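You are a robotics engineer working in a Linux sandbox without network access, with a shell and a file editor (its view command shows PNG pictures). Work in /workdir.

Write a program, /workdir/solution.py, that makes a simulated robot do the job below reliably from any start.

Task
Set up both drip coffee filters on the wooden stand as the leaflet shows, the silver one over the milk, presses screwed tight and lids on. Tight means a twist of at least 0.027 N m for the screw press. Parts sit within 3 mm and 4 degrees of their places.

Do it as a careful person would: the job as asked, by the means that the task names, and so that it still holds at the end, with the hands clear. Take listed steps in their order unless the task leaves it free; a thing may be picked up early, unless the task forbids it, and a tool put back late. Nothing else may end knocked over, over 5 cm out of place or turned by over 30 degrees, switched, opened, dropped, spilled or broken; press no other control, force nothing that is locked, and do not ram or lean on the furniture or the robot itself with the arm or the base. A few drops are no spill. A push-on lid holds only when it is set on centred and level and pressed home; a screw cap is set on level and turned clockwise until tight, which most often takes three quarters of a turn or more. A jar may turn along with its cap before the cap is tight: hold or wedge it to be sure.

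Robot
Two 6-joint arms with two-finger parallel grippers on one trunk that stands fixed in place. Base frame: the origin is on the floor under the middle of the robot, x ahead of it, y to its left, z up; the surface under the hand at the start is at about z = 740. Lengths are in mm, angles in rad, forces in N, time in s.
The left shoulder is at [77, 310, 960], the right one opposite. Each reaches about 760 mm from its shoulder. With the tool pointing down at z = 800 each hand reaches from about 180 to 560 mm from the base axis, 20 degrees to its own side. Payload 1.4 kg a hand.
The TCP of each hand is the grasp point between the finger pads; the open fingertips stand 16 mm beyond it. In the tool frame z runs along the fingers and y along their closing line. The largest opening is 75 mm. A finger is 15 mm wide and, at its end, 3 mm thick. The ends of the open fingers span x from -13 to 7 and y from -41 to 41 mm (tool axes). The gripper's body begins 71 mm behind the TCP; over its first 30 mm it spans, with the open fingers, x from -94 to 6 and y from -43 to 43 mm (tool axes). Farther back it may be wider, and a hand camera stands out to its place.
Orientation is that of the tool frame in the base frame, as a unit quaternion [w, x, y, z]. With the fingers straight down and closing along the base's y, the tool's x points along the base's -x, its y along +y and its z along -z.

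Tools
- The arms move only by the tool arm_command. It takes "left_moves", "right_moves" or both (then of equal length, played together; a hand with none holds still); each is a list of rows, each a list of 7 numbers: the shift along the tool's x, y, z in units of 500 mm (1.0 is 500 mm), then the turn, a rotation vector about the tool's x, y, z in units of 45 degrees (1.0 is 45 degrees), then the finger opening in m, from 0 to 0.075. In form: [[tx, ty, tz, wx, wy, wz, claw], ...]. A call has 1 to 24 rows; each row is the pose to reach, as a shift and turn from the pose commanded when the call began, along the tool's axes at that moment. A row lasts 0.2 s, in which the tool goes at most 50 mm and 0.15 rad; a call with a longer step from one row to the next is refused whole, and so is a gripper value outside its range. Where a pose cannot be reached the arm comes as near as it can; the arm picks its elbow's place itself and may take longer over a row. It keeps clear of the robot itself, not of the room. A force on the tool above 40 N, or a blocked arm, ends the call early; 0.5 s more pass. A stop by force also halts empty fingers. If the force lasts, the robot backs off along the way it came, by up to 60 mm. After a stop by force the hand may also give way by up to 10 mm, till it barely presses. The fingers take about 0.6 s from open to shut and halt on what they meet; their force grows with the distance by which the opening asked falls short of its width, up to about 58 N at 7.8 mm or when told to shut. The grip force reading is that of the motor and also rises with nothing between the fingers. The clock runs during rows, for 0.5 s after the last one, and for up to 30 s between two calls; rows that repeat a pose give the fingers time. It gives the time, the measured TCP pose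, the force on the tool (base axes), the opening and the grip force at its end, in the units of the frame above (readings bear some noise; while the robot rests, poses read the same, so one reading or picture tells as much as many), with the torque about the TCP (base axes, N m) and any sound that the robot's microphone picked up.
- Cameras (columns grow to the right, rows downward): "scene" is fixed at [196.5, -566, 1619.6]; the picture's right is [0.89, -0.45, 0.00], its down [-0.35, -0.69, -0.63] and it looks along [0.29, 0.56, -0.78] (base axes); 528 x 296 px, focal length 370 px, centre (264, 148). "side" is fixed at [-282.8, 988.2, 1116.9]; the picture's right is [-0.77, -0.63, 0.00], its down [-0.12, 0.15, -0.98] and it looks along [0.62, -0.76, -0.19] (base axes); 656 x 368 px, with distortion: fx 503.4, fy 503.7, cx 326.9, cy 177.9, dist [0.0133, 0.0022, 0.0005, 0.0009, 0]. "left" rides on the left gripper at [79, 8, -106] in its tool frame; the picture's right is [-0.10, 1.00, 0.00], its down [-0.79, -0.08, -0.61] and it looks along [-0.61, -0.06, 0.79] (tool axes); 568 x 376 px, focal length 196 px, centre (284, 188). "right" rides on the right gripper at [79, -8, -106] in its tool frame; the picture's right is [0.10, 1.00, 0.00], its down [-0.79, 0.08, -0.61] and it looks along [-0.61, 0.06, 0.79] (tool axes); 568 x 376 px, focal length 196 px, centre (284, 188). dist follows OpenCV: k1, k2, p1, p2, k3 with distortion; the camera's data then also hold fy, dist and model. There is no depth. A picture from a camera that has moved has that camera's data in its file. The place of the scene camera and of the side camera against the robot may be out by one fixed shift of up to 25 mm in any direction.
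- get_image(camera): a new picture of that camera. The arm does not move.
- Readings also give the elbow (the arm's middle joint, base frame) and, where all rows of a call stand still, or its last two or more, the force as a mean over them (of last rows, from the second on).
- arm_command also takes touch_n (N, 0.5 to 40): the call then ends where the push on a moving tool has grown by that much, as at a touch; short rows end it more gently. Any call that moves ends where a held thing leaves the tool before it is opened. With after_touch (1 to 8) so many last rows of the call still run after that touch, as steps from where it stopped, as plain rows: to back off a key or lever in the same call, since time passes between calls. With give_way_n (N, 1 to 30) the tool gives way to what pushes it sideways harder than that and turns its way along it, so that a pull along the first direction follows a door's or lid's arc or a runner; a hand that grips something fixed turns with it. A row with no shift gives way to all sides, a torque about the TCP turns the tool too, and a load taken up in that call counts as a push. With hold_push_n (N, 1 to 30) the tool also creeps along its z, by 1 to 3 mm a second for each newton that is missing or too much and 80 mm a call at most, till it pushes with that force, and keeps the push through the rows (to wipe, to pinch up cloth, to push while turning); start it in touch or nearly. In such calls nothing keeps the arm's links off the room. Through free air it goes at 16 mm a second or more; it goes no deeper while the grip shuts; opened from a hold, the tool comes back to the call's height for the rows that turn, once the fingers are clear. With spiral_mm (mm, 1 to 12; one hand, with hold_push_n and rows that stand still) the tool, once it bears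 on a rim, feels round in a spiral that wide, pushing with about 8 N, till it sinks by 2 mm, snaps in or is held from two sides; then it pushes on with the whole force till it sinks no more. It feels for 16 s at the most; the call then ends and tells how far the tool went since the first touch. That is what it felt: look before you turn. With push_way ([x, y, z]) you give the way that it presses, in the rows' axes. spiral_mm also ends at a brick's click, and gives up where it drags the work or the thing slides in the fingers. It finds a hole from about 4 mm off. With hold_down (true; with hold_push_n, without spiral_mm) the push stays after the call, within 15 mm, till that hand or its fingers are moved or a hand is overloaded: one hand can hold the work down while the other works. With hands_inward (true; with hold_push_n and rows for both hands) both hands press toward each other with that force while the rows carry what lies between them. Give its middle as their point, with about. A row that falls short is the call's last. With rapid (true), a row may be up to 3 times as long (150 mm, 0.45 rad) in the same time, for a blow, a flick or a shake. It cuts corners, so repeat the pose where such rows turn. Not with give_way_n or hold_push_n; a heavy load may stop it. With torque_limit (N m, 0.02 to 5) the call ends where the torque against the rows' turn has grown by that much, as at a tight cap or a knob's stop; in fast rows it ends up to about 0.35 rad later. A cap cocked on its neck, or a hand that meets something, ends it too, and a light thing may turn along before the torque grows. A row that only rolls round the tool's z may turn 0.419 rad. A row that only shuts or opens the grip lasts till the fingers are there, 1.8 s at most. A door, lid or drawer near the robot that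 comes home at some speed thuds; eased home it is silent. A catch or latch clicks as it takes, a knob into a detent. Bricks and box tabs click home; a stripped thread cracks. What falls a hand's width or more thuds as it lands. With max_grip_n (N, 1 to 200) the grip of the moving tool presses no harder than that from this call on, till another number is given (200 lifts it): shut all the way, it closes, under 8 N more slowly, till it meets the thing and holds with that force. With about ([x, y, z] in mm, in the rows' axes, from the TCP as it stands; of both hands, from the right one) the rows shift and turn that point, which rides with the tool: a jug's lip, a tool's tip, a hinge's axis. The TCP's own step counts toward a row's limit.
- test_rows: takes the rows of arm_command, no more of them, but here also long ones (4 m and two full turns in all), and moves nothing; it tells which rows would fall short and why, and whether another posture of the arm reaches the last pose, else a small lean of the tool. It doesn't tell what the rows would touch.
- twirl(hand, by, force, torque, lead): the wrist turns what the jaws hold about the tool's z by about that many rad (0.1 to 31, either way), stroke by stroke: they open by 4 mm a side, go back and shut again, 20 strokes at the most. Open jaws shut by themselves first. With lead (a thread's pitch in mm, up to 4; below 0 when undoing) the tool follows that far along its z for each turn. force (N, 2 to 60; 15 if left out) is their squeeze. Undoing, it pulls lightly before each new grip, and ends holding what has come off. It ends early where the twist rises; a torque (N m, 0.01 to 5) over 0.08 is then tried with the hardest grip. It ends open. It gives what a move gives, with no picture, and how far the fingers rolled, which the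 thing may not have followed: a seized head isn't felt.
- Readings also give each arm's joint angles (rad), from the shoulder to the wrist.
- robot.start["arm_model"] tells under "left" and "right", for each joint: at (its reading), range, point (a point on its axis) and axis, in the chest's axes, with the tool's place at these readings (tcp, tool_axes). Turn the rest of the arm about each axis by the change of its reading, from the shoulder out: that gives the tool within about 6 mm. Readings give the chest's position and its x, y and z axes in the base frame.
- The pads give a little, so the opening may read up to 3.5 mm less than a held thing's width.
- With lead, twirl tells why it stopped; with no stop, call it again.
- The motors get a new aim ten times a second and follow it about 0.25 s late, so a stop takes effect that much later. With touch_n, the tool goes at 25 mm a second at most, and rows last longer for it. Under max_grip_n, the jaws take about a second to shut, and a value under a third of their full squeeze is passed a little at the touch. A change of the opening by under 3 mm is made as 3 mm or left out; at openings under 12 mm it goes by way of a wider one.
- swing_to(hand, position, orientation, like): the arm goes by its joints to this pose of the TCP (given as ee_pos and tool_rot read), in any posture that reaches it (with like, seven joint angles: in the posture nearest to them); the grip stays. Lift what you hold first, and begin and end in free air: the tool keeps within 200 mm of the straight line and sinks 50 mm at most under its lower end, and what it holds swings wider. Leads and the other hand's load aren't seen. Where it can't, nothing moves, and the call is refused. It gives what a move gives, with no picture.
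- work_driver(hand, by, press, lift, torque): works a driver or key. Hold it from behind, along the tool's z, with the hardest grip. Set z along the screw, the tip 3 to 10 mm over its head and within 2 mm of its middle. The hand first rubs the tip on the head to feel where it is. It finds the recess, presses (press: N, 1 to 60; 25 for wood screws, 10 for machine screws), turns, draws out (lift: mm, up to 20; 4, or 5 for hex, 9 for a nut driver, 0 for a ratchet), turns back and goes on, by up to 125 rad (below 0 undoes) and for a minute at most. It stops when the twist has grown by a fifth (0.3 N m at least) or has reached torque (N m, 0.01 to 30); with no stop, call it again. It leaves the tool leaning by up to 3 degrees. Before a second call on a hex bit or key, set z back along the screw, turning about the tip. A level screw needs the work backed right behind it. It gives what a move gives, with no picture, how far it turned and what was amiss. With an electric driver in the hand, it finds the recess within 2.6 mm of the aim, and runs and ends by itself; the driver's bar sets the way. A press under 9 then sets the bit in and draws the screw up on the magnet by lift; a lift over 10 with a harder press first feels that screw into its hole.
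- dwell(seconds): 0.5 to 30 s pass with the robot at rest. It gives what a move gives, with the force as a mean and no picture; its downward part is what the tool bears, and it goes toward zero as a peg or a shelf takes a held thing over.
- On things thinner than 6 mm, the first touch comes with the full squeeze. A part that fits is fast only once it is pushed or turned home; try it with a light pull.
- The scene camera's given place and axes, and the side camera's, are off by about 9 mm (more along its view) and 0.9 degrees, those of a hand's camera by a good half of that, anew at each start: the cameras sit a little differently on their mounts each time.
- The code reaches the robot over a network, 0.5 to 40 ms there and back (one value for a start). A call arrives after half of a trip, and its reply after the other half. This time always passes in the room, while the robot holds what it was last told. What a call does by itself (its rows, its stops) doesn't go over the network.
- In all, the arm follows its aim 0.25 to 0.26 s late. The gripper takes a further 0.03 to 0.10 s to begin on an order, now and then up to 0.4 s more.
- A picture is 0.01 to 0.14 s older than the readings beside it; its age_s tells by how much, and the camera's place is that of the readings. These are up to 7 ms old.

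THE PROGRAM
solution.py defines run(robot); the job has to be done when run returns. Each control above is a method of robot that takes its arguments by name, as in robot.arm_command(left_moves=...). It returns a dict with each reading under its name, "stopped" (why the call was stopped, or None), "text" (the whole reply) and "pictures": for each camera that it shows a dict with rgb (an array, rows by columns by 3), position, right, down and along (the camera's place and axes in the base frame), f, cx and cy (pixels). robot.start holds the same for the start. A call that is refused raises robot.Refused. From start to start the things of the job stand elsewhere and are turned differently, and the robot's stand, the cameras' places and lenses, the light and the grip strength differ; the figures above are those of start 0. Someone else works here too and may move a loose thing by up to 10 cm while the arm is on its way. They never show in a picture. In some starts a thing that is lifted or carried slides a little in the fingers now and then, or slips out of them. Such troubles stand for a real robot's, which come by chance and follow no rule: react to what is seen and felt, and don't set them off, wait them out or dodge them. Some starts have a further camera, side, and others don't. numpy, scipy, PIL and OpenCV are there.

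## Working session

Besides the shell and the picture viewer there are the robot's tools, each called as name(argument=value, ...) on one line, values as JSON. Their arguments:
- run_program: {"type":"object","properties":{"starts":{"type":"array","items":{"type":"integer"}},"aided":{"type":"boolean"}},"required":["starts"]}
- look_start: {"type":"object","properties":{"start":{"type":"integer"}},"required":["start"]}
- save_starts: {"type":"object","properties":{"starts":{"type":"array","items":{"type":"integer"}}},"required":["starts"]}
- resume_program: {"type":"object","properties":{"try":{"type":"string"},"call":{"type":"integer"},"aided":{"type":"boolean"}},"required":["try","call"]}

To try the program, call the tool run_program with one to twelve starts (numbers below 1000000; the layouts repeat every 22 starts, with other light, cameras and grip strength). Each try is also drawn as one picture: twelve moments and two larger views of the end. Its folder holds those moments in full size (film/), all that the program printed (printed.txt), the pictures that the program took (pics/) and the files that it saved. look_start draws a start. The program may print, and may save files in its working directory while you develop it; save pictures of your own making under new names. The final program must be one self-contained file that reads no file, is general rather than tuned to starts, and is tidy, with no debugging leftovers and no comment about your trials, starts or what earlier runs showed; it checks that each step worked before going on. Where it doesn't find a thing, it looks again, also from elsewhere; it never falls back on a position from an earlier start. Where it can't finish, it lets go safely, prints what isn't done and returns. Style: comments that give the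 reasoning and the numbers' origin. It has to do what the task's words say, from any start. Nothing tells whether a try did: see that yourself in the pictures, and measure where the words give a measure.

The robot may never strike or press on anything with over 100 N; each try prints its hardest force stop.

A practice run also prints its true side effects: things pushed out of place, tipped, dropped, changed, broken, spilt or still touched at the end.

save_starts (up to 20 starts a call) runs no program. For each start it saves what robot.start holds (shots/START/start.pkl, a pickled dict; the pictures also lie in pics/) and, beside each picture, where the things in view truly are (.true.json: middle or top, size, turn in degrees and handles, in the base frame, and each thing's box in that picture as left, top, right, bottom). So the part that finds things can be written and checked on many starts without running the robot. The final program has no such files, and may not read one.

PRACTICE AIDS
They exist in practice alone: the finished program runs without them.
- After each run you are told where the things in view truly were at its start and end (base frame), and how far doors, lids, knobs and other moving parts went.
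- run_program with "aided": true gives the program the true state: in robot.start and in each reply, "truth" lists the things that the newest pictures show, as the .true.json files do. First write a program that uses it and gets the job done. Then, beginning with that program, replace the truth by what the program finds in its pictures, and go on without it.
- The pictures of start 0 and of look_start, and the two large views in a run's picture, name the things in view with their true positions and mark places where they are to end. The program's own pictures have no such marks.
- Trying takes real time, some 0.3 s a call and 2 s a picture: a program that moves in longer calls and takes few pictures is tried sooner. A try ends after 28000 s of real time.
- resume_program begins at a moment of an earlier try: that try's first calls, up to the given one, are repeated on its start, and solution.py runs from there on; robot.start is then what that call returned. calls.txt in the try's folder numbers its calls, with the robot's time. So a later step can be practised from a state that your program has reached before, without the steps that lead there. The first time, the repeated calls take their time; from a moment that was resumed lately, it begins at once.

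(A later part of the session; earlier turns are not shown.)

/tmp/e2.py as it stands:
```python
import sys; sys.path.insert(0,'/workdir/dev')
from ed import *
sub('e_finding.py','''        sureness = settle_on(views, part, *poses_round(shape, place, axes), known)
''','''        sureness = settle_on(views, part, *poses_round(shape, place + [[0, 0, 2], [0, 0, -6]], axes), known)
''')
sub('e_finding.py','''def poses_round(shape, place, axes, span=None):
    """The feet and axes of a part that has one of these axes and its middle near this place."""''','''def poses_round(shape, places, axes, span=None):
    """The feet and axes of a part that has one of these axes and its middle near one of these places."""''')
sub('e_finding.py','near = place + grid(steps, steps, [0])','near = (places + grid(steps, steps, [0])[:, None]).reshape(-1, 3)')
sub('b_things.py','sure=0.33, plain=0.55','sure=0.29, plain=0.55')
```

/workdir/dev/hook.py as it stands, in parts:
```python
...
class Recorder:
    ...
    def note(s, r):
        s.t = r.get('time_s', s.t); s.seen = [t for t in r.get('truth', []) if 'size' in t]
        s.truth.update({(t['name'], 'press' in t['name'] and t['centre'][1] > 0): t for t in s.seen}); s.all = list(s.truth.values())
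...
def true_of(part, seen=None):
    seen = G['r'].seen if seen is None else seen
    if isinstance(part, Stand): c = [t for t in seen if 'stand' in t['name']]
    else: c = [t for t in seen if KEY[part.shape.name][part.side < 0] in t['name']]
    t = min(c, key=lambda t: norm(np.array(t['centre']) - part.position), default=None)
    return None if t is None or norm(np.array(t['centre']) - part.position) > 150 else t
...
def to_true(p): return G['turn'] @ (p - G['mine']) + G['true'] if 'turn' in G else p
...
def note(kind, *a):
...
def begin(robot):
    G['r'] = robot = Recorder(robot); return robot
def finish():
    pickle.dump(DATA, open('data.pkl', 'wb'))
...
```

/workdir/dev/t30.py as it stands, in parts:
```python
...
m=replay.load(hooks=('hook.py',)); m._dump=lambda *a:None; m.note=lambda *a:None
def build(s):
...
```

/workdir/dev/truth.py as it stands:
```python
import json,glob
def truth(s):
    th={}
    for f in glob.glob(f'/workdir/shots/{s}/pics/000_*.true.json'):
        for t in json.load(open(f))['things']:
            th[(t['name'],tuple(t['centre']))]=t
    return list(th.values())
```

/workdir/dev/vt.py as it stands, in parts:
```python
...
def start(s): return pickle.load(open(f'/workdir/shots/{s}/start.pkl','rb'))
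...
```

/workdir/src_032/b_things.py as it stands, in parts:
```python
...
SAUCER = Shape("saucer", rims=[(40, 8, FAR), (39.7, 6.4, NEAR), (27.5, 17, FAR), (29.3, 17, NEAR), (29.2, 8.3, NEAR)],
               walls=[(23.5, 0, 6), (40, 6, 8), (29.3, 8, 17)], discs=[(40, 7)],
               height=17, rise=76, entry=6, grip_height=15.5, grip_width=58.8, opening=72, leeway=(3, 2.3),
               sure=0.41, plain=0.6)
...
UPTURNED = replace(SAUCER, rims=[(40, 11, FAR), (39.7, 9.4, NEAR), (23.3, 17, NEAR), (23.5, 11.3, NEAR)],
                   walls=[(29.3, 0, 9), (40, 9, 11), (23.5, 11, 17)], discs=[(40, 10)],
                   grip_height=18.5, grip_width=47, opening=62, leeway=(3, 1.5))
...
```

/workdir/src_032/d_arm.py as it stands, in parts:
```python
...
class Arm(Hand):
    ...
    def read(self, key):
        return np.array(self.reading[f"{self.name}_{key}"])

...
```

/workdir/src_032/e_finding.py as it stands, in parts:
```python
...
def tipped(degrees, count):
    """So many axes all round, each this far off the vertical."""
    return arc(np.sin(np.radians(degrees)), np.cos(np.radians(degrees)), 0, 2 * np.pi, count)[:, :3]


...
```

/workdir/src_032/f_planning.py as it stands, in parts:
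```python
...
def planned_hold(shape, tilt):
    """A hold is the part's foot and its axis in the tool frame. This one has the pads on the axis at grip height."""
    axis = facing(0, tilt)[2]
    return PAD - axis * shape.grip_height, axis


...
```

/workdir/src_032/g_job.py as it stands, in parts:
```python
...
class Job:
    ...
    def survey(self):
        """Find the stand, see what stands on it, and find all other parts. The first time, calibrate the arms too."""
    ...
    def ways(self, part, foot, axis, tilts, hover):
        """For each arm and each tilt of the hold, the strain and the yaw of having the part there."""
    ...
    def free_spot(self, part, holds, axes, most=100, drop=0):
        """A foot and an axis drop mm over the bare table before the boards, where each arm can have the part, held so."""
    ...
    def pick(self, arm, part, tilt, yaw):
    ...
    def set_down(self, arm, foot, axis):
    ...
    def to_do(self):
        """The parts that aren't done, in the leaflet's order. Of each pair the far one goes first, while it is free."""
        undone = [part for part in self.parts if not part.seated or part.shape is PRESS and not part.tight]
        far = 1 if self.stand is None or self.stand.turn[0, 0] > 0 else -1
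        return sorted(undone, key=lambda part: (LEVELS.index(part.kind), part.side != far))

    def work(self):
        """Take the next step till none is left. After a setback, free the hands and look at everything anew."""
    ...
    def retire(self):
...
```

```bash
cd /workdir; sed -n 321,620p src/g_job.py
```

```text
        def over(height, aim=0):
            return stance(arm.hold, self.seat(part) + aim + UP * height, UP, yaw)

        self.travel(arm, over(shape.entry + 26))
        self.sight_seat(arm)
        for aim in AIMS @ rot(UP * np.radians(yaw))[:, :2].T:
            arm.move(over(shape.entry + 4, aim), speed=6)
            way = self.sight_seat(arm) + aim
            for _ in range(6):
                if 1.0 < norm(way[:2]) < 5:
                    arm.nudge(part.position, way)
                    way = self.sight_seat(arm) + aim
            if norm(way[:2]) < 1.6:
                position, tool = goal = raised(arm.pose, way[2] + deep - 2.5)
                arm.move(goal, speed=4, free=False)
                felt = (arm.pose[0] - position + (arm.pose[1] - tool) @ arm.hold[0])[2] - 2.5
                way = self.sight_seat(arm)
                note("felt", round(felt, 1))
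                if max(felt, -way[2] - deep) < min(shape.entry, 8) / 2 + 0.3:
                    if deep:
                        arm.move(over(-1), speed=5, free=False)
                    return
            arm.move(raised(arm.pose, shape.entry + 10 + way[2]), speed=6)
        raise Trouble(f"the {part.name} didn't go into its seat")

    def let_go(self, arm):
        arm.lift = 0.0
        arm.grip(arm.held.shape.opening)
        arm.held = None
        arm.move(backed(arm.pose, 15), backed(arm.pose, 70), speed=12)

    def set_down(self, arm, foot, axis):
        part = arm.held
        cost, yaw = best_heading(arm, part.shape, arm.hold, foot, axis, self.obstacles(part), 20)
        if not np.isfinite(cost):
            raise Trouble(f"held as it is, the {part.name} can't be set down there")
        self.travel(arm, stance(arm.hold, foot + 25 * UP, axis, yaw))
        self.measure_hold(arm, arm.look())
        arm.move(stance(arm.hold, foot - 3 * UP, axis, yaw), speed=6, free=False)
        part.put(foot, leaning(axis))
        self.let_go(arm)

    def sits_right(self, arm, part):
        """Look at a part on its seat. Tells whether it is home; raises Lost if it isn't there at all."""
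        view, shape = arm.look(), part.shape
        part.put(self.seat(part), np.eye(3), [2, 2, 3, 0.08, 0.08, 0])
        seen = self.sight_stack(arm, view, part.side, [part])
        note("seated", arm, part, self.seat(part) - part.position, seen)
        least = shape.plain
        for span in (10, 30):
            if part.agreement < least:
                # It may lie on the rim. Among so many poses a bare stack scores up to 0.67, so a find has to beat that.
                settle_on([view], part, *poses_round(shape, self.seat(part) + UP * shape.entry / 2, LEANS, span), [])
                least = 0.7
                note("askew", arm, part, self.seat(part) - part.position, [part])
        if part.agreement < least:
            raise Lost(f"the {part.name} isn't on its seat")
        # A press stands loose and askew till it is screwed, and then sinks.
        way, (rise, lean) = self.seat(part) - part.position, (7, 9) if shape is PRESS else (3.6, 3.5)
        if abs(way[2]) > rise or norm(way[:2]) > 5 or part.lean > lean:
            return False
        part.put([*part.position[:2], self.seat(part)[2]], np.eye(3))
        return True

    def inspect(self, part):
        """Look at a part's seat from up to three sides. Tells whether the part is there, be it home or askew."""
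        seat, obstacles, looks = self.seat(part), self.obstacles(), []
        for arm, tilt, aside in itertools.product(self.arms, (15, 30, 45), (-30, 0, 30)):
            pose = backed(stance(planned_hold(part.shape, tilt), seat, UP, arm.bearing(seat) + aside), 75)
            cost = strain(arm, [pose], hand_balls(OPEN), obstacles) + abs(tilt - 25) / 10 + abs(aside) / 100
            looks.append((cost + arm.parked, arm, pose))
        there = part.seated = False
        for cost, arm, pose in sorted(looks, key=lambda look: look[0])[:3]:
            if np.isfinite(cost) and not part.seated:
                self.travel(arm, pose, OPEN)
                try:
                    part.seated, there = self.sits_right(arm, part), True
                    found = part.position, part.turn
                except Lost:
                    part.put(seat, np.eye(3))
        if there:
            part.put(*found)
        part.askew = there and not part.seated
        return there

    def inspect_stacks(self):
        """Go down each stack to the first part that is there, home or askew."""
        for side in (1, -1):
            any(self.inspect(part) for part in self.parts[::-1] if part.side == side and part.may_be_seated and not part.tight)

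    def set_in(self, part):
        """Bring a part to its seat, or if no hand can do that in one go, to a spot from which one can."""
        if not part.found:
            raise Missing(f"the {part.name} wasn't found")
        part.places_tried.append(part.middle)
        topples = part.shape is UPTURNED or part.shape is PRESS and part.lies
        arm, tilt, yaw, spot = (self.plan_toppling if topples else self.plan)(part)
        part.ways_tried.append((arm, tilt))
        part.may_be_seated = part.askew
        self.pick(arm, part, tilt, yaw)
        part.may_be_seated, part.tight = spot is None, False
        if spot is not None:
            self.set_down(arm, *spot)
            if topples:
                self.survey()
            return
        self.place(arm)
        self.let_go(arm)
        with contextlib.suppress(Lost):
            part.seated = self.sits_right(arm, part)
        if not part.seated and not (self.inspect(part) and part.seated):
            raise Trouble(f"the {part.name} doesn't sit right")
        if part.shape is LID:
            self.centre(part)

    def sight_press(self, arm, press):
        """Look at the press in its chamber. Tells whether it is to be made out, which in the hand's shade it may not be."""
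        height = press.position[2]
        press.put([*press.below.position[:2], height], np.eye(3), [0, 0, 1.5, 0, 0, 0])
        view = arm.look()
        seen = self.sight_stack(arm, view, press.side)
        press.put([*press.below.position[:2], height], np.eye(3), [0.3, 0.3, 1.5, 0, 0, 0])
        fit([view], [press], (3, 2, 2), [press.below])
        note("press", arm, press, seen)
        if press.agreement < 0.52:
            press.put([*press.below.position[:2], height], np.eye(3))
        return press.agreement >= 0.52

    def stroke(self, arm, press, angle, push):
        """Bear down on the gripped knob and turn it. Tells whether the twist rose as at a tight thread."""
        start, firm = arm.pose, False
        arm.follow([start] * 3, lift=-push, free=False)
        try:
            arm.follow([about(start, press.position, -angle * share) for share in eased(int(angle / 7) + 3)],
                       free=False, torque_limit=TWIST)
        except Stopped as stop:
            if "torque" not in str(stop):
                raise
            firm = True
        note("stroke", arm, press, firm)
        # After a stop the hand gives way upward by some mm and takes the chamber along, so set that down again.
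        ease = about(start, press.position, swung(start, arm.pose)) if firm else arm.pose
        arm.follow([ease] * 2, lift=0.0, free=False)
        return firm

    def screw(self, press):
        obstacles = self.obstacles(press, press.position)
        options = [(*widest_stroke(arm, tilt, press.position, obstacles), tilt, arm)
                   for arm in self.arms for tilt in range(10, 51, 5)]
        angle, yaw, tilt, arm = max(options, key=lambda option: min(option[0], 150) / (1 + (option[2] / 42) ** 4))
        angle, yaw = min(angle, 150), yaw - angle / 2
        note("screw", angle, yaw, tilt, arm.name)
        if angle < 25:
            raise Trouble(f"there is no room to turn the {press.name}")

        def grasp(aside=0.0):
            return stance(planned_hold(PRESS, tilt), press.position, UP, yaw + aside)

        self.travel(arm, backed(grasp(), 40), PRESS.opening)
        seen = self.sight_press(arm, press)
        arm.move(backed(grasp(), 15), speed=10)
        if not (self.sight_press(arm, press) or seen):
            raise Lost(f"the {press.name} isn't to be seen in its chamber")
        arm.move(grasp(), speed=6)
        stops, misses, turns_made, depths = 0, 0, 0.0, []
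        for _ in range(int(MOST_TURNS * 360 / angle)):
            # A short swing back would end at an unsure height, so after a stop the stroke goes on from where it is.
            left = swung(grasp(), arm.pose) + angle / 2
            if not stops or left < max(30, 0.4 * angle):
                arm.follow([grasp(left - angle / 2 + (angle - left) * share) for share in eased(int((angle - left) / 7) + 3)])
                left = angle
            self.sight_press(arm, press)
            depths.append(self.seat(press)[2] - press.position[2])
            note("knob miss", (arm.pose[0] - grasp(left - angle / 2)[0]) @ rot(UP * np.radians(yaw + left - angle / 2)))
            arm.grip(0, max_grip_n=SQUEEZE)
            if arm.grips(PRESS):
                stops = stops + 1 if self.stroke(arm, press, left, PUSH if turns_made < 8 else 1.4 * PUSH) else 0
                turns_made += 0 if stops else left / 360
            else:
                stops, misses = 0, misses + 1
            arm.grip(PRESS.opening)
            if misses > 2:
                raise Trouble(f"the {press.name} isn't between the pads")
            press.tight = stops >= 2 and (max(depths[-3:]) > SUNK or turns_made > 3)
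            if press.tight:
                break
        arm.move(backed(arm.pose, 15), backed(arm.pose, 40), speed=10)
        arm.move(backed(grasp(), 40), speed=25)
        if not press.tight:
            raise Trouble(f"the {press.name} doesn't get tight")

    def centre(self, lid):
        """Turning and setting in drive each part to the edge of its play, up to 5 mm in all at the lid.

        Jaws that close on its knob right over the recess slide the stack back, along their closing line."""
        recess, obstacles, options = self.stand.recess(lid.side), self.obstacles(lid, lid.position), []
        for arm, aside in itertools.product(self.arms, range(-80, 81, 10)):
            poses = [stance(planned_hold(LID, tilt), [*recess[:2], lid.position[2]], UP, arm.bearing(recess) + aside)
                     for tilt in range(15, 51, 5)]
            costs = [strain(arm, [pose, backed(pose, 60)], hand_balls(LID.opening), obstacles)
                     + abs(index - 2) / 3 + abs(aside) / 60 + arm.parked for index, pose in enumerate(poses)]
            options.append((min(costs), arm, poses[np.argmin(costs)]))
        pair = min(itertools.combinations(options, 2),
                   key=lambda pair: pair[0][0] + pair[1][0] + 10 * (pair[0][2][1][:, 1] @ pair[1][2][1][:, 1]) ** 2)
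        pair = sorted(pair, key=lambda option: option[1].parked)
        note("pair", [(round(o[0], 1), o[1].name, o[2][1][:, 1], o[2][1][2, 2].round(2)) for o in pair])
        good = 0
        for cost, arm, pose in (pair * 3)[:5]:
            if good == 2 or not np.isfinite(cost):
                return
            across = pose[1][:, 1]
            self.travel(arm, backed(pose, 60), LID.opening)
            self.sight_stack(arm, arm.look(), lid.side)
            # Only the way across the line of sight is seen to 1 mm. From close by too little of the stand is in
            # view, so there it counts from the lid.
            slide = (recess - lid.position) @ across
            note("centre", arm, lid, lid.position - recess, across)
            good = good + 1 if abs(slide) < 1.0 else 0
            if good:
                continue
            arm.move(backed(pose, 15), pose, speed=10)
            for _ in range(4):
                self.sight_stack(arm, arm.look(), lid.side)
                pad = arm.pose[0] + arm.pose[1] @ PAD
                miss = (lid.position - pad) @ across + slide
                note("jaws", round(slide, 1), round(miss, 1), across, (arm.pose[0] - pose[0])[2].round(1))
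                if abs(miss) < 0.7:
                    break
                arm.nudge(pad, across * miss)
            arm.grip(0, max_grip_n=SQUEEZE)
            arm.grip(LID.opening)
            arm.move(backed(arm.pose, 15), backed(arm.pose, 60), speed=12)

    def free_hand(self, arm):
        """Set down what the hand still holds, or open it, and draw it clear."""
        part = arm.held
        if part and arm.grips(part.shape):
            arm.move(raised(arm.pose, part.shape.entry + 10), speed=8, lift=part.shape.weight)
            spot = self.free_spot(part, [(arm, arm.hold)], [UP]) or self.free_spot(part, [(arm, arm.hold)], LYING[::3])
            if spot is None:
                raise Trouble(f"there is no room to set the {part.name} down")
            self.set_down(arm, *spot)
            part.may_be_seated = False
            return
        arm.held, arm.lift = None, 0.0
        if arm.opening == 0:
            arm.grip(min(arm.read("grip_width") + 10, OPEN))
        if clearances([arm.pose], hand_balls(arm.opening), self.obstacles())[0] < 25:
            arm.move(backed(arm.pose, 15), backed(arm.pose, 50), speed=12)

    def to_do(self):
        """The parts that aren't done, in the leaflet's order. Of each pair the far one goes first, while it is free."""
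        undone = [part for part in self.parts if not part.seated or part.shape is PRESS and not part.tight]
        far = 1 if self.stand is None or self.stand.turn[0, 0] > 0 else -1
        return sorted(undone, key=lambda part: (LEVELS.index(part.kind), part.side != far))

    def work(self):
        """Take the next step till none is left. After a setback, free the hands and look at everything anew."""
        sure, setbacks = False, 0
        for _ in range(MOST_STEPS):
            try:
                if not sure:
                    for arm in self.arms:
                        self.free_hand(arm)
                    self.survey()
                    sure = True
                if not self.to_do():
                    self.inspect_stacks()
                    if self.to_do():
                        raise Trouble("a stack isn't as it was left")
                    return
                part = self.to_do()[0]
                (self.screw if part.seated else self.set_in)(part)
            except self.mishaps as trouble:
                print(f"Setback: {trouble}.")
                note("SETBACK", trouble)
                sure, setbacks = False, setbacks + (4 if isinstance(trouble, Missing) else 1)
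                if setbacks > MOST_SETBACKS:
                    return

    def retire(self):
        for arm in self.arms:
            for _ in range(3):
                try:
                    self.free_hand(arm)
                    self.park(but=next(other for other in self.arms if other is not arm))
                    break
                except self.mishaps as trouble:
                    print(f"While clearing the hands: {trouble}.")


def run(robot):
    job = Job(robot)
    job.work()
    job.retire()
    for part in job.to_do():
        print(f"Not done: the {part.name} isn't {'tight' if part.seated else 'in its place'}.")
    if not job.to_do():
        print("Both filters are set up.")
```

```bash
cd /workdir; cat dev/e7.py; echo ------; cat dev/hook.py; echo -----; cat dev/e2.py; echo ----; cat dev/t63.py; cat dev/build.sh
```

```text
# practice only: turn a saucer over or lay a press down somewhere, then let the program find it and right it
def upset(J, part, rng):
    shape = part.shape; saucer = part.kind is SAUCER
    takes = J.ways(part, part.position, part.axis, (50, 45) if saucer else (45, 40, 35), 20)
    arm, tilt = min(takes, key=takes.get); axes = tipped(108 if saucer else 100, 24); drop = 20 if saucer else 14
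    for k in range(3000):
        pl = np.array([rng.uniform(300, 560), rng.uniform(-350, 350), TABLE]); ax = axes[rng.integers(24)]
        if min(o.distance(pl + 10 * UP + ax * [30, 30, 0]) for o in J.obstacles(part)) < 65: continue
        f = shape.foot(pl + drop * UP, ax)
        if best_heading(arm, shape, planned_hold(shape, tilt), f, ax, J.obstacles(part), 20)[0] < 22 + k / 100: break
    else: raise Trouble('no lay')
    note('LAY', part.name, arm.name, tilt, pl, ax)
    J.pick(arm, part, tilt, takes[arm, tilt][1]); J.set_down(arm, f, ax); return pl.round()
def state(part):
    t = true_of(part, G['r'].all)
    return '%s%s lean %d true %s' % ('' if part.found else 'MISSED ', 'UP' if part.shape is UPTURNED else '', part.lean, t and (t['tilt'], np.round(to_true(part.middle) - t['centre'])))
def run(robot):
    robot = begin(robot); rng = np.random.default_rng(int(abs(robot.start['left_ee_pos'][0] * 1000 + robot.start['right_ee_pos'][1] * 10)))
    J = Job(robot); J.survey(); k0 = int(rng.integers(2))
    for k in (2 + k0, 6 + k0, 7 - k0):
        part = J.parts[k]; o = [part.name[:3] + part.shape.name[0]]
        try:
            o.append(upset(J, part, rng)); J.survey(); o.append(state(part))
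            if k > 5: part = max(J.parts[6:8], key=lambda p: p.lean); o.append(state(part))
            if part.found and (part.shape is UPTURNED or part.lies):
                J.set_in(part); o += ['->', state(part)]
        except J.mishaps as e:
            o.append('TROUBLE ' + str(e)[:70]); note('SETBACK', traceback.format_exc())
            try:
                for arm in J.arms: J.free_hand(arm)
                J.survey()
            except J.mishaps as e: o.append('TWICE ' + str(e)[:60]); print(*o); break
        note('RESULT', *o); print(*o)
    J.retire(); finish()
------


# ---- dev hook
import pickle, time, traceback
np.set_printoptions(precision=1, suppress=True, linewidth=200, legacy='1.25')
class Recorder:
    def __init__(s, robot):
        s._r = robot; s.start = robot.start; s.Refused = robot.Refused; s.f = open('calls.pkl', 'wb'); s.n = 0; s.truth = {}; s.t = 0; s.all = []
        pickle.dump(('start', {}, robot.start), s.f); s.note(robot.start)
    def note(s, r):
        s.t = r.get('time_s', s.t); s.seen = [t for t in r.get('truth', []) if 'size' in t]
        s.truth.update({(t['name'], 'press' in t['name'] and t['centre'][1] > 0): t for t in s.seen}); s.all = list(s.truth.values())
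    def __getattr__(s, name):
        def call(**kw):
            r = getattr(s._r, name)(**kw); s.n += 1
            pickle.dump((name, kw, {k: (v[:1500] if k == 'text' else v) for k, v in r.items()}), s.f); s.f.flush(); s.note(r)
            return r
        return call

LOGF = open('log.txt', 'w'); G = {}; DATA = []
KEY = {'glass': ('glass of', 'tumbler'), 'saucer': ('silver filter saucer', 'red filter saucer'), 'chamber': ('silver filter chamber', 'red filter chamber'), 'press': ('screw press',) * 2, 'lid': ('silver filter lid', 'red filter lid')}
def true_of(part, seen=None):
    seen = G['r'].seen if seen is None else seen
    if isinstance(part, Stand): c = [t for t in seen if 'stand' in t['name']]
    else: c = [t for t in seen if KEY[part.shape.name][part.side < 0] in t['name']]
    t = min(c, key=lambda t: norm(np.array(t['centre']) - part.position), default=None)
    return None if t is None or norm(np.array(t['centre']) - part.position) > 150 else t
def middle(part): return part.position + part.axis * part.shape.height / 2
def to_true(p): return G['turn'] @ (p - G['mine']) + G['true'] if 'turn' in G else p
def err(part):
    t = true_of(part)
    return '?' if t is None else '%s t%d/%d' % (to_true(middle(part)) - t['centre'], part.lean, t['tilt'])
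def note(kind, *a):
    r = G['r']; o = a
    if kind == 'surveyed':
        J = G['job'] = a[0]; t = true_of(J.stand, r.all)
        if t:
            d = (t['yaw'] - np.degrees(np.arctan2(J.stand.turn[1, 0], J.stand.turn[0, 0])) + 90) % 180 - 90
            G.update(turn=rot(UP * np.radians(d)), mine=J.stand.position, true=np.array([*t['centre'][:2], TABLE])); r.seen = r.all
        o = [err(p) for p in J.parts] + [np.degrees(h.error.value[3:6]) for h in J.arms] + [h.mount_shift for h in J.arms] + [(b.position, b.half) for b in J.clutter[:1]]
    if kind == 'sight': o = 'a%.2f' % a[1].agreement, err(a[1]), 'trim', a[0].trim * 1e3
    if kind == 'hold':
        foot, ax = a[0].hold; o = 'a%.2f' % a[1].agreement, 'pad(ahead,side,h)', (PAD - foot) @ stance(a[0].hold, np.zeros(3), UP, 0)[1].T, 'tilt %.1f %.1f' % (np.degrees(np.arctan2(-ax[0], -ax[2])), np.degrees(ax[1])), err(a[1])
    if kind in ('seat', 'seated', 'askew'):
        arm, part, way, seen = a; J = G['job']; t = true_of(part); u = true_of(part.below or J.stand); Y = rot(UP * np.arctan2(arm.pose[1][0, 1] * -1, arm.pose[1][1, 1]))
        mine = part.position - (part.below.position if part.below else J.stand.recess(part.side)); tw = None
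        if t and u:
            c = np.array(u['centre'], float)
            if part.below is None:
                d = rot(UP * np.radians(u['yaw']))[:, 0] * 60; c = min(c + d, c - d, key=lambda p: norm(p[:2] - t['centre'][:2]))
            tw = (np.array(t['centre']) - c) * [1, 1, 0] @ Y + UP * (t['foot_top_z'][0] - J.seat(part)[2])
        o = 'rel', mine * [1, 1, 0] @ Y - UP * way[2], 'true', tw, 't%.1f/%s' % (part.lean, t and t['tilt']), 'a', ' '.join('%.2f' % s.agreement for s in seen), 'trim', arm.trim * 1e3, 'F', arm.read('contact_force')
        DATA.append(dict(kind=kind, n=r.n, shape=part.shape.name, side=part.side, arm=arm.name, mine=mine @ Y, way=way @ Y, true=tw, tilt=np.degrees(np.arccos(-arm.pose[1][2, 2]))))
    if kind in ('press', 'stroke'):
        arm, press = a[:2]; J = G['job']; t = true_of(press); u = true_of(press.below); o = []
        if kind == 'press':
            o = ['a%.2f/%.2f' % (press.agreement, press.below.agreement), 'sunk %.1f' % (J.seat(press)[2] - press.position[2])]
            if t and u: o += ['true %.0f' % (u['centre'][2] + 11.5 - t['centre'][2]), 'rel', (t['yaw'] - u['yaw']) % 360, 'ch', u['yaw'], u['centre'], u['tilt']]
        else: o = [a[2], 'Tz', arm.read('wrist_torque')[2], 'F', arm.read('contact_force'), 'w', arm.read('grip_width')]
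    if kind == 'centre':
        arm, press, off, across = a; J = G['job']; t = true_of(press); u = true_of(J.stand, r.all); tw = None; ch = true_of(press.below)
        if t:
            c = np.array(u['centre'], float); d = rot(UP * np.radians(u['yaw']))[:, 0] * 60; tw = (t['centre'] - min(c + d, c - d, key=lambda p: norm(p[:2] - t['centre'][:2])))[:2], t['centre'][2], t['tilt'], ch and (np.subtract(ch['centre'], t['centre'])[:2], ch['tilt'])
        o = off[:2], 'across %.1f true %.1f' % (off @ across, tw[0] @ across[:2] if tw else np.nan), tw
    print('%d %.0fs %s' % (r.n, r.t, kind), *o, file=LOGF, flush=True)
def begin(robot):
    G['r'] = robot = Recorder(robot); return robot
def finish():
    pickle.dump(DATA, open('data.pkl', 'wb'))
SNAP = open('snaps.pkl', 'wb')
def dump_state(J):
    th = lambda t: dict(position=t.position, turn=t.turn, **{k: getattr(t, k) for k in ('seated', 'tight', 'may_be_seated', 'half', 'top') if hasattr(t, k)})
    return dict(stand=th(J.stand), parts=[th(p) for p in J.parts], clutter=[th(c) for c in J.clutter], gauge={k: G[k] for k in ('turn', 'mine', 'true') if k in G},
                arms=[dict(value=a.error.value.copy(), held=a.held and J.parts.index(a.held), **{k: copy.deepcopy(getattr(a, k)) for k in ('mount_shift', 'play', 'trim', 'hold', 'grasp', 'droop', 'opening')}) for a in J.arms])
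def snapped(name):
    old = getattr(Job, name)
    def new(J, arm, *a, **k):
        if name != 'sight' or not a[1]:
            _dump((name, G['r'].n + 1, J.arms.index(arm), J.parts.index(a[0]) if a else None, dump_state(J)), SNAP); SNAP.flush()
        return old(J, arm, *a, **k)
    setattr(Job, name, new)
_dump = pickle.dump
for _n in ('sight', 'sight_seat', 'sits_right', 'sight_press'): snapped(_n)
-----
_run=run
def run(robot):
    robot=begin(robot); t0=time.process_time()
    try: _run(robot)
    except Exception as e:
        note('FAIL',traceback.format_exc()); print(repr(e))
    note('END cpu',round(time.process_time()-t0)); finish()
----
"""dry planning for fallen presses and upturned saucers at random places"""
import sys,time; sys.path.insert(0,'/workdir/dev')
from t30 import *
rng=np.random.default_rng(int(sys.argv[1]))
for it in range(int(sys.argv[2])):
    s=rng.integers(22); J=build(s); k=[2,3,6,7][it%4]; p=J.parts[k]
    for q in J.parts[:k//2*2]: q.put(J.seat(q),np.eye(3)); q.seated=True
    while True:
        pl=np.array([rng.uniform(340,620),rng.uniform(-380,380),740.])
        if min(o.distance(pl+10*m.UP) for o in J.obstacles(p))>45: break
    if k<4: p.shape=m.UPTURNED; p.put(pl,np.eye(3))
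    else: ax=m.tipped(113,36)[rng.integers(36)]; p.put(p.shape.foot(pl,ax),m.leaning(ax))
    o=[s,p.shape.name,pl[:2].round(),p.axis.round(1)]; t0=time.time()
    try:
        for _ in range(4):
            a,t,y,spot=J.plan_toppling(p); o+=[a.name[0]+str(t)]
            if spot is None: break
            c,yw=m.best_heading(a,p.shape,m.planned_hold(p.shape,t),*spot,J.obstacles(p),20); tool=m.stance(m.planned_hold(p.shape,t),*spot,yw)[1]
            o+=['>',spot[0].round(),spot[1].round(1),'c%.0f'%c,tool[:,2].round(1)]
            break
            p.put(spot[0],m.leaning(spot[1]))
    except m.Trouble as e: o.append(str(e))
    print(*o,'%ds'%(time.time()-t0),flush=True)
#!/bin/bash
# usage: build.sh [hook files...]
cd /workdir; cat src/[a-y]_*.py "$@" > solution.py; python -m py_compile solution.py && wc -l solution.py
```

```bash
cd /workdir; cat dev/t30.py; for r in runs/032_*; do echo $r; cat $r/printed.txt | head -8; done; grep -h surveyed runs/032_start0/log.txt | head -3 | cut -c1-600
```

```text
"""dry planning on true layouts (nominal arms): plan of each step, stroke width"""
import sys,pickle; sys.path.insert(0,'/workdir/dev')
import replay,numpy as np,glob,json
from truth import truth
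m=replay.load(hooks=('hook.py',)); m._dump=lambda *a:None; m.note=lambda *a:None
def build(s):
    class R: Refused=KeyError; start=pickle.load(open(f'/workdir/shots/{s}/start.pkl','rb'))
    J=m.Job(R()); T=truth(s); T=list(T.values()) if isinstance(T,dict) else T
    st=[t for t in T if 'stand' in t['name']][0]; y=np.radians(st['yaw']); y+=np.pi*(np.sin(y)<0)
    J.stand=m.Stand(st['centre'][:2],y)
    for t in T:
        if 'trug' in t['name']: J.clutter=[m.Box(t['centre'][:2],np.radians(t['yaw']),m.TRUG_HALF+a,b) for a,b in ((8,825),(-20,860))]
    for p in J.parts:
        c=[t for t in T if m.KEY[p.shape.name][p.side<0] in t['name'] and (p.shape is not m.PRESS or t['centre'][1]*p.side>0)]
        if not c: return None
        p.put([*c[0]['centre'][:2],748],np.eye(3),np.zeros(6))
    return J
if __name__=='__main__':
  for s in map(int,sys.argv[1:]):
    J=build(s); o=[]
    if J is None: print(s,'incomplete'); continue
    try:
      while J.to_do():
        p=J.to_do()[0]
        if p.seated:
            opt=[(*m.widest_stroke(a,t,p.position,J.obstacles(p,p.position)),t,a) for a in J.arms for t in range(10,51,5)]
            b=max(opt,key=lambda o:min(o[0],150)/(1+(o[2]/42)**4)); o.append('S%d/%d'%(b[0],b[2])); p.tight=True; continue
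        a,t,y,spot=J.plan(p); o.append(p.shape.name[0]+a.name[0]+str(t)+('>' if spot is not None else ''))
        p.put(J.seat(p) if spot is None else spot[0],np.eye(3),np.zeros(6)); p.seated=spot is None
        if len(o)>30: break
    except m.Trouble as e: o.append(str(e))
    print(s,*o,flush=True)
runs/032_start0
reds TROUBLE no lay
redp TROUBLE no lay
silp TROUBLE no lay
runs/032_start1
reds TROUBLE no lay
redp TROUBLE no lay
silp TROUBLE no lay
runs/032_start13
reds TROUBLE no lay
redp TROUBLE no lay
silp TROUBLE no lay
runs/032_start3
sils TROUBLE no lay
silp TROUBLE no lay
redp TROUBLE no lay
runs/032_start7
reds TROUBLE no lay
redp TROUBLE no lay
silp TROUBLE no lay
runs/032_start9
reds TROUBLE no lay
redp TROUBLE no lay
silp TROUBLE no lay
44 60s surveyed [-1.8  3.2  0.3] t0/0 [2.7 0.4 0.5] t0/0 [ 2.1 -0.3  0.8] t0/0 [-1.3  1.8  0.9] t0/0 [-2.1  3.9  0.3] t0/0 [ 4.2 -1.5  0.6] t0/0 [-0.   2.8  0.5] t0/0 [ 4.1 -0.2  0.4] t0/0 [-3.3  3.2  0.9] t0/0 [ 2.9 -1.9  0.7] t0/0 [ 2.6 -0.7 -2.5] [ 0.2 -1.6 -0.8] [ 3.4  3.9 -2.5] [ 0.5 -1.   1. ] (array([ 586.4, -570.4,  740. ]), array([158. , 125.5]))
88 150s surveyed [-1.9  3.1  0.3] t0/0 [2.6 0.3 0.5] t0/0 [ 2.1 -0.3  0.8] t0/0 [-1.3  1.8  0.9] t0/0 [-2.1  3.9  0.4] t0/0 [ 4.2 -1.6  0.6] t0/0 [0.  2.8 0.5] t0/0 [ 4.2 -0.4  0.4] t0/0 [-3.3  3.2  0.9] t0/0 [ 2.9 -2.   0.6] t0/0 [ 2.6 -0.7 -2.5] [ 0.2 -1.6 -0.8] [ 3.4  3.9 -2.5] [ 0.5 -1.   1. ] (array([ 586.4, -570.4,  740. ]), array([158. , 125.5]))
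132 239s surveyed [-1.9  3.1  0.3] t0/0 [2.6 0.4 0.5] t0/0 [ 2.1 -0.3  0.8] t0/0 [-1.3  1.8  0.9] t0/0 [-2.1  3.8  0.4] t0/0 [ 4.3 -1.5  0.6] t0/0 [-0.   2.9  0.5] t0/0 [ 4.2 -0.2  0.4] t0/0 [-3.3  3.2  0.9] t0/0 [ 2.9 -1.9  0.6] t0/0 [ 2.6 -0.7 -2.5] [ 0.2 -1.6 -0.8] [ 3.4  3.9 -2.5] [ 0.5 -1.   1. ] (array([ 586.4, -570.4,  740. ]), array([158. , 125.5]))
```

```bash
cd /workdir; ls -d src_032; cat > dev/t66.py <<'EOF'
"""dry test of the practice hook's lay-down planning"""
import sys,time; sys.path.insert(0,'/workdir/dev')
from t30 import *
for s in map(int,sys.argv[1:]):
    J=build(s)
    for k in (2,3,6,7):
        part=J.parts[k]; shape=part.shape; saucer=k<4; o=[s,part.name]
        takes=J.ways(part,part.position,part.axis,(50,45) if saucer else (45,40,35,50,60),20)
        for (arm,tilt) in sorted(takes,key=takes.get)[:3]:
            t0=time.time()
            spot=J.free_spot(part,[(arm,m.planned_hold(shape,tilt))],m.tipped(108 if saucer else 100,12),60,20)
            o+=[arm.name,tilt,round(takes[arm,tilt][0]),spot and (spot[0].round(),spot[1].round(1)),'%.0fs'%(time.time()-t0)]
        print(*o,flush=True)
EOF
timeout 500 python dev/t66.py 0 1
```

```text
src_032
0 silver filter's saucer right 45 1 None 1s right 50 2 (array([ 328., -232.,  801.]), array([ 0.2, -0.9, -0.3])) 1s left 50 19 (array([328., 232., 801.]), array([ 0.2,  0.9, -0.3])) 1s
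0 red filter's saucer left 45 1 None 1s left 50 2 (array([328., 232., 801.]), array([ 0.2,  0.9, -0.3])) 1s right 50 10 (array([ 328., -232.,  801.]), array([ 0.2, -0.9, -0.3])) 1s
0 silver filter's press left 45 2 None 1s left 50 2 (array([334., 176., 782.]), array([-0.3, -1. , -0.2])) 1s left 40 5 None 1s
0 red filter's press right 45 1 None 1s right 50 1 (array([ 289., -149.,  782.]), array([ 0.7, -0.7, -0.2])) 1s right 40 2 None 1s
1 silver filter's saucer right 45 1 None 1s right 50 2 (array([ 298., -232.,  801.]), array([ 0.2, -0.9, -0.3])) 1s left 50 2 (array([298., 232., 801.]), array([ 0.2,  0.9, -0.3])) 1sTraceback (most recent call last):
  File "/workdir/dev/t66.py", line 12, in <module>
    o+=[arm.name,tilt,round(takes[arm,tilt][0]),spot and (spot[0].round(),spot[1].round(1)),'%.0fs'%(time.time()-t0)]
                      ~~~~~^^^^^^^^^^^^^^^^^^^^
OverflowError: cannot convert float infinity to integer
```

```bash
cd /workdir; cat > dev/e7.py <<'EOF'
# practice only: turn a saucer over or lay a press down, then let the program do the whole job from there
def lay(J, part):
    shape = part.shape; saucer = part.kind is SAUCER
    takes = J.ways(part, part.position, part.axis, (50, 55), 20)
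    for arm, tilt in sorted(takes, key=takes.get):
        spot = takes[arm, tilt][0] < 30 and J.free_spot(part, [(arm, planned_hold(shape, tilt))], tipped(108 if saucer else 100, 12), 60, 20 if saucer else 14)
        if spot: return arm, tilt, takes[arm, tilt][1], spot
def state(part):
    t = true_of(part, G['r'].all)
    return '%s%s lean %d true %s' % ('' if part.found else 'MISSED ', 'UP' if part.shape is UPTURNED else '', part.lean, t and (t['tilt'], np.round(to_true(part.middle) - t['centre'])))
def run(robot):
    robot = begin(robot); rng = np.random.default_rng(int(abs(robot.start['left_ee_pos'][0] * 1000 + robot.start['right_ee_pos'][1] * 10)))
    J = Job(robot); J.survey(); k0 = int(rng.integers(2)); first = (2, 6)[int(rng.integers(2))]
    try:
        for k in (first + k0, first + 1 - k0, 8 - first + k0):
            part = J.parts[k]; way = lay(J, part)
            if way:
                note('LAY', part.name, way[0].name, *way[1:]); print('lay', part.name)
                J.pick(way[0], part, *way[1:3]); J.set_down(way[0], *way[3]); break
    except J.mishaps as e:
        print('hook trouble', e); note('SETBACK', traceback.format_exc())
    try:
        J.work(); J.retire(); print('todo', [p.name for p in J.to_do()])
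    except Exception as e:
        note('FAIL', traceback.format_exc()); print(repr(e))
    finish()
EOF
cat > dev/t66.py <<'EOF'
"""dry test of the practice hook's lay-down planning"""
import sys,time; sys.path.insert(0,'/workdir/dev')
from t30 import *
exec(open('/workdir/dev/e7.py').read(), m.__dict__)
for s in map(int,sys.argv[1:]):
    J=build(s)
    print(s,[(w[0].name[0],w[1],w[3][0][:2].round().tolist()) if w else None for k in (2,3,6,7) for w in [m.lay(J,J.parts[k])]],flush=True)
EOF
timeout 550 python dev/t66.py 4 5 6 7 8 9 10 11 12 21; dev/build.sh dev/hook.py dev/e7.py
```

```text
4 [('r', 50, [298.0, -232.0]), ('l', 50, [328.0, 232.0]), ('l', 55, [289.0, 189.0]), ('r', 55, [289.0, -189.0])]
5 [('r', 50, [328.0, -232.0]), ('l', 50, [298.0, 232.0]), ('l', 55, [334.0, 176.0]), ('r', 55, [289.0, -189.0])]
6 [('l', 50, [328.0, 232.0]), ('l', 50, [328.0, 232.0]), ('l', 55, [289.0, 189.0]), ('r', 55, [334.0, -176.0])]
7 [('r', 50, [328.0, -232.0]), ('l', 50, [328.0, 232.0]), ('l', 55, [289.0, 189.0]), ('r', 55, [289.0, -189.0])]
8 [('l', 50, [298.0, 232.0]), ('l', 50, [298.0, 232.0]), ('l', 55, [304.0, 136.0]), ('r', 55, [289.0, -189.0])]
9 [('l', 50, [328.0, 232.0]), ('l', 50, [328.0, 232.0]), ('l', 55, [289.0, 189.0]), ('r', 55, [289.0, -189.0])]
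10 [('r', 50, [328.0, -232.0]), ('l', 50, [328.0, 232.0]), ('l', 55, [334.0, 176.0]), ('r', 55, [334.0, -176.0])]
11 [('r', 50, [328.0, -232.0]), ('l', 50, [328.0, 232.0]), ('l', 55, [289.0, 189.0]), ('r', 55, [289.0, -189.0])]
12 [('r', 50, [328.0, -232.0]), ('l', 50, [328.0, 232.0]), ('l', 55, [289.0, 189.0]), ('r', 55, [289.0, -189.0])]
21 [('r', 50, [328.0, -232.0]), ('l', 50, [328.0, 232.0]), ('l', 55, [289.0, 189.0]), ('r', 55, [289.0, -189.0])]
1872 solution.py
```

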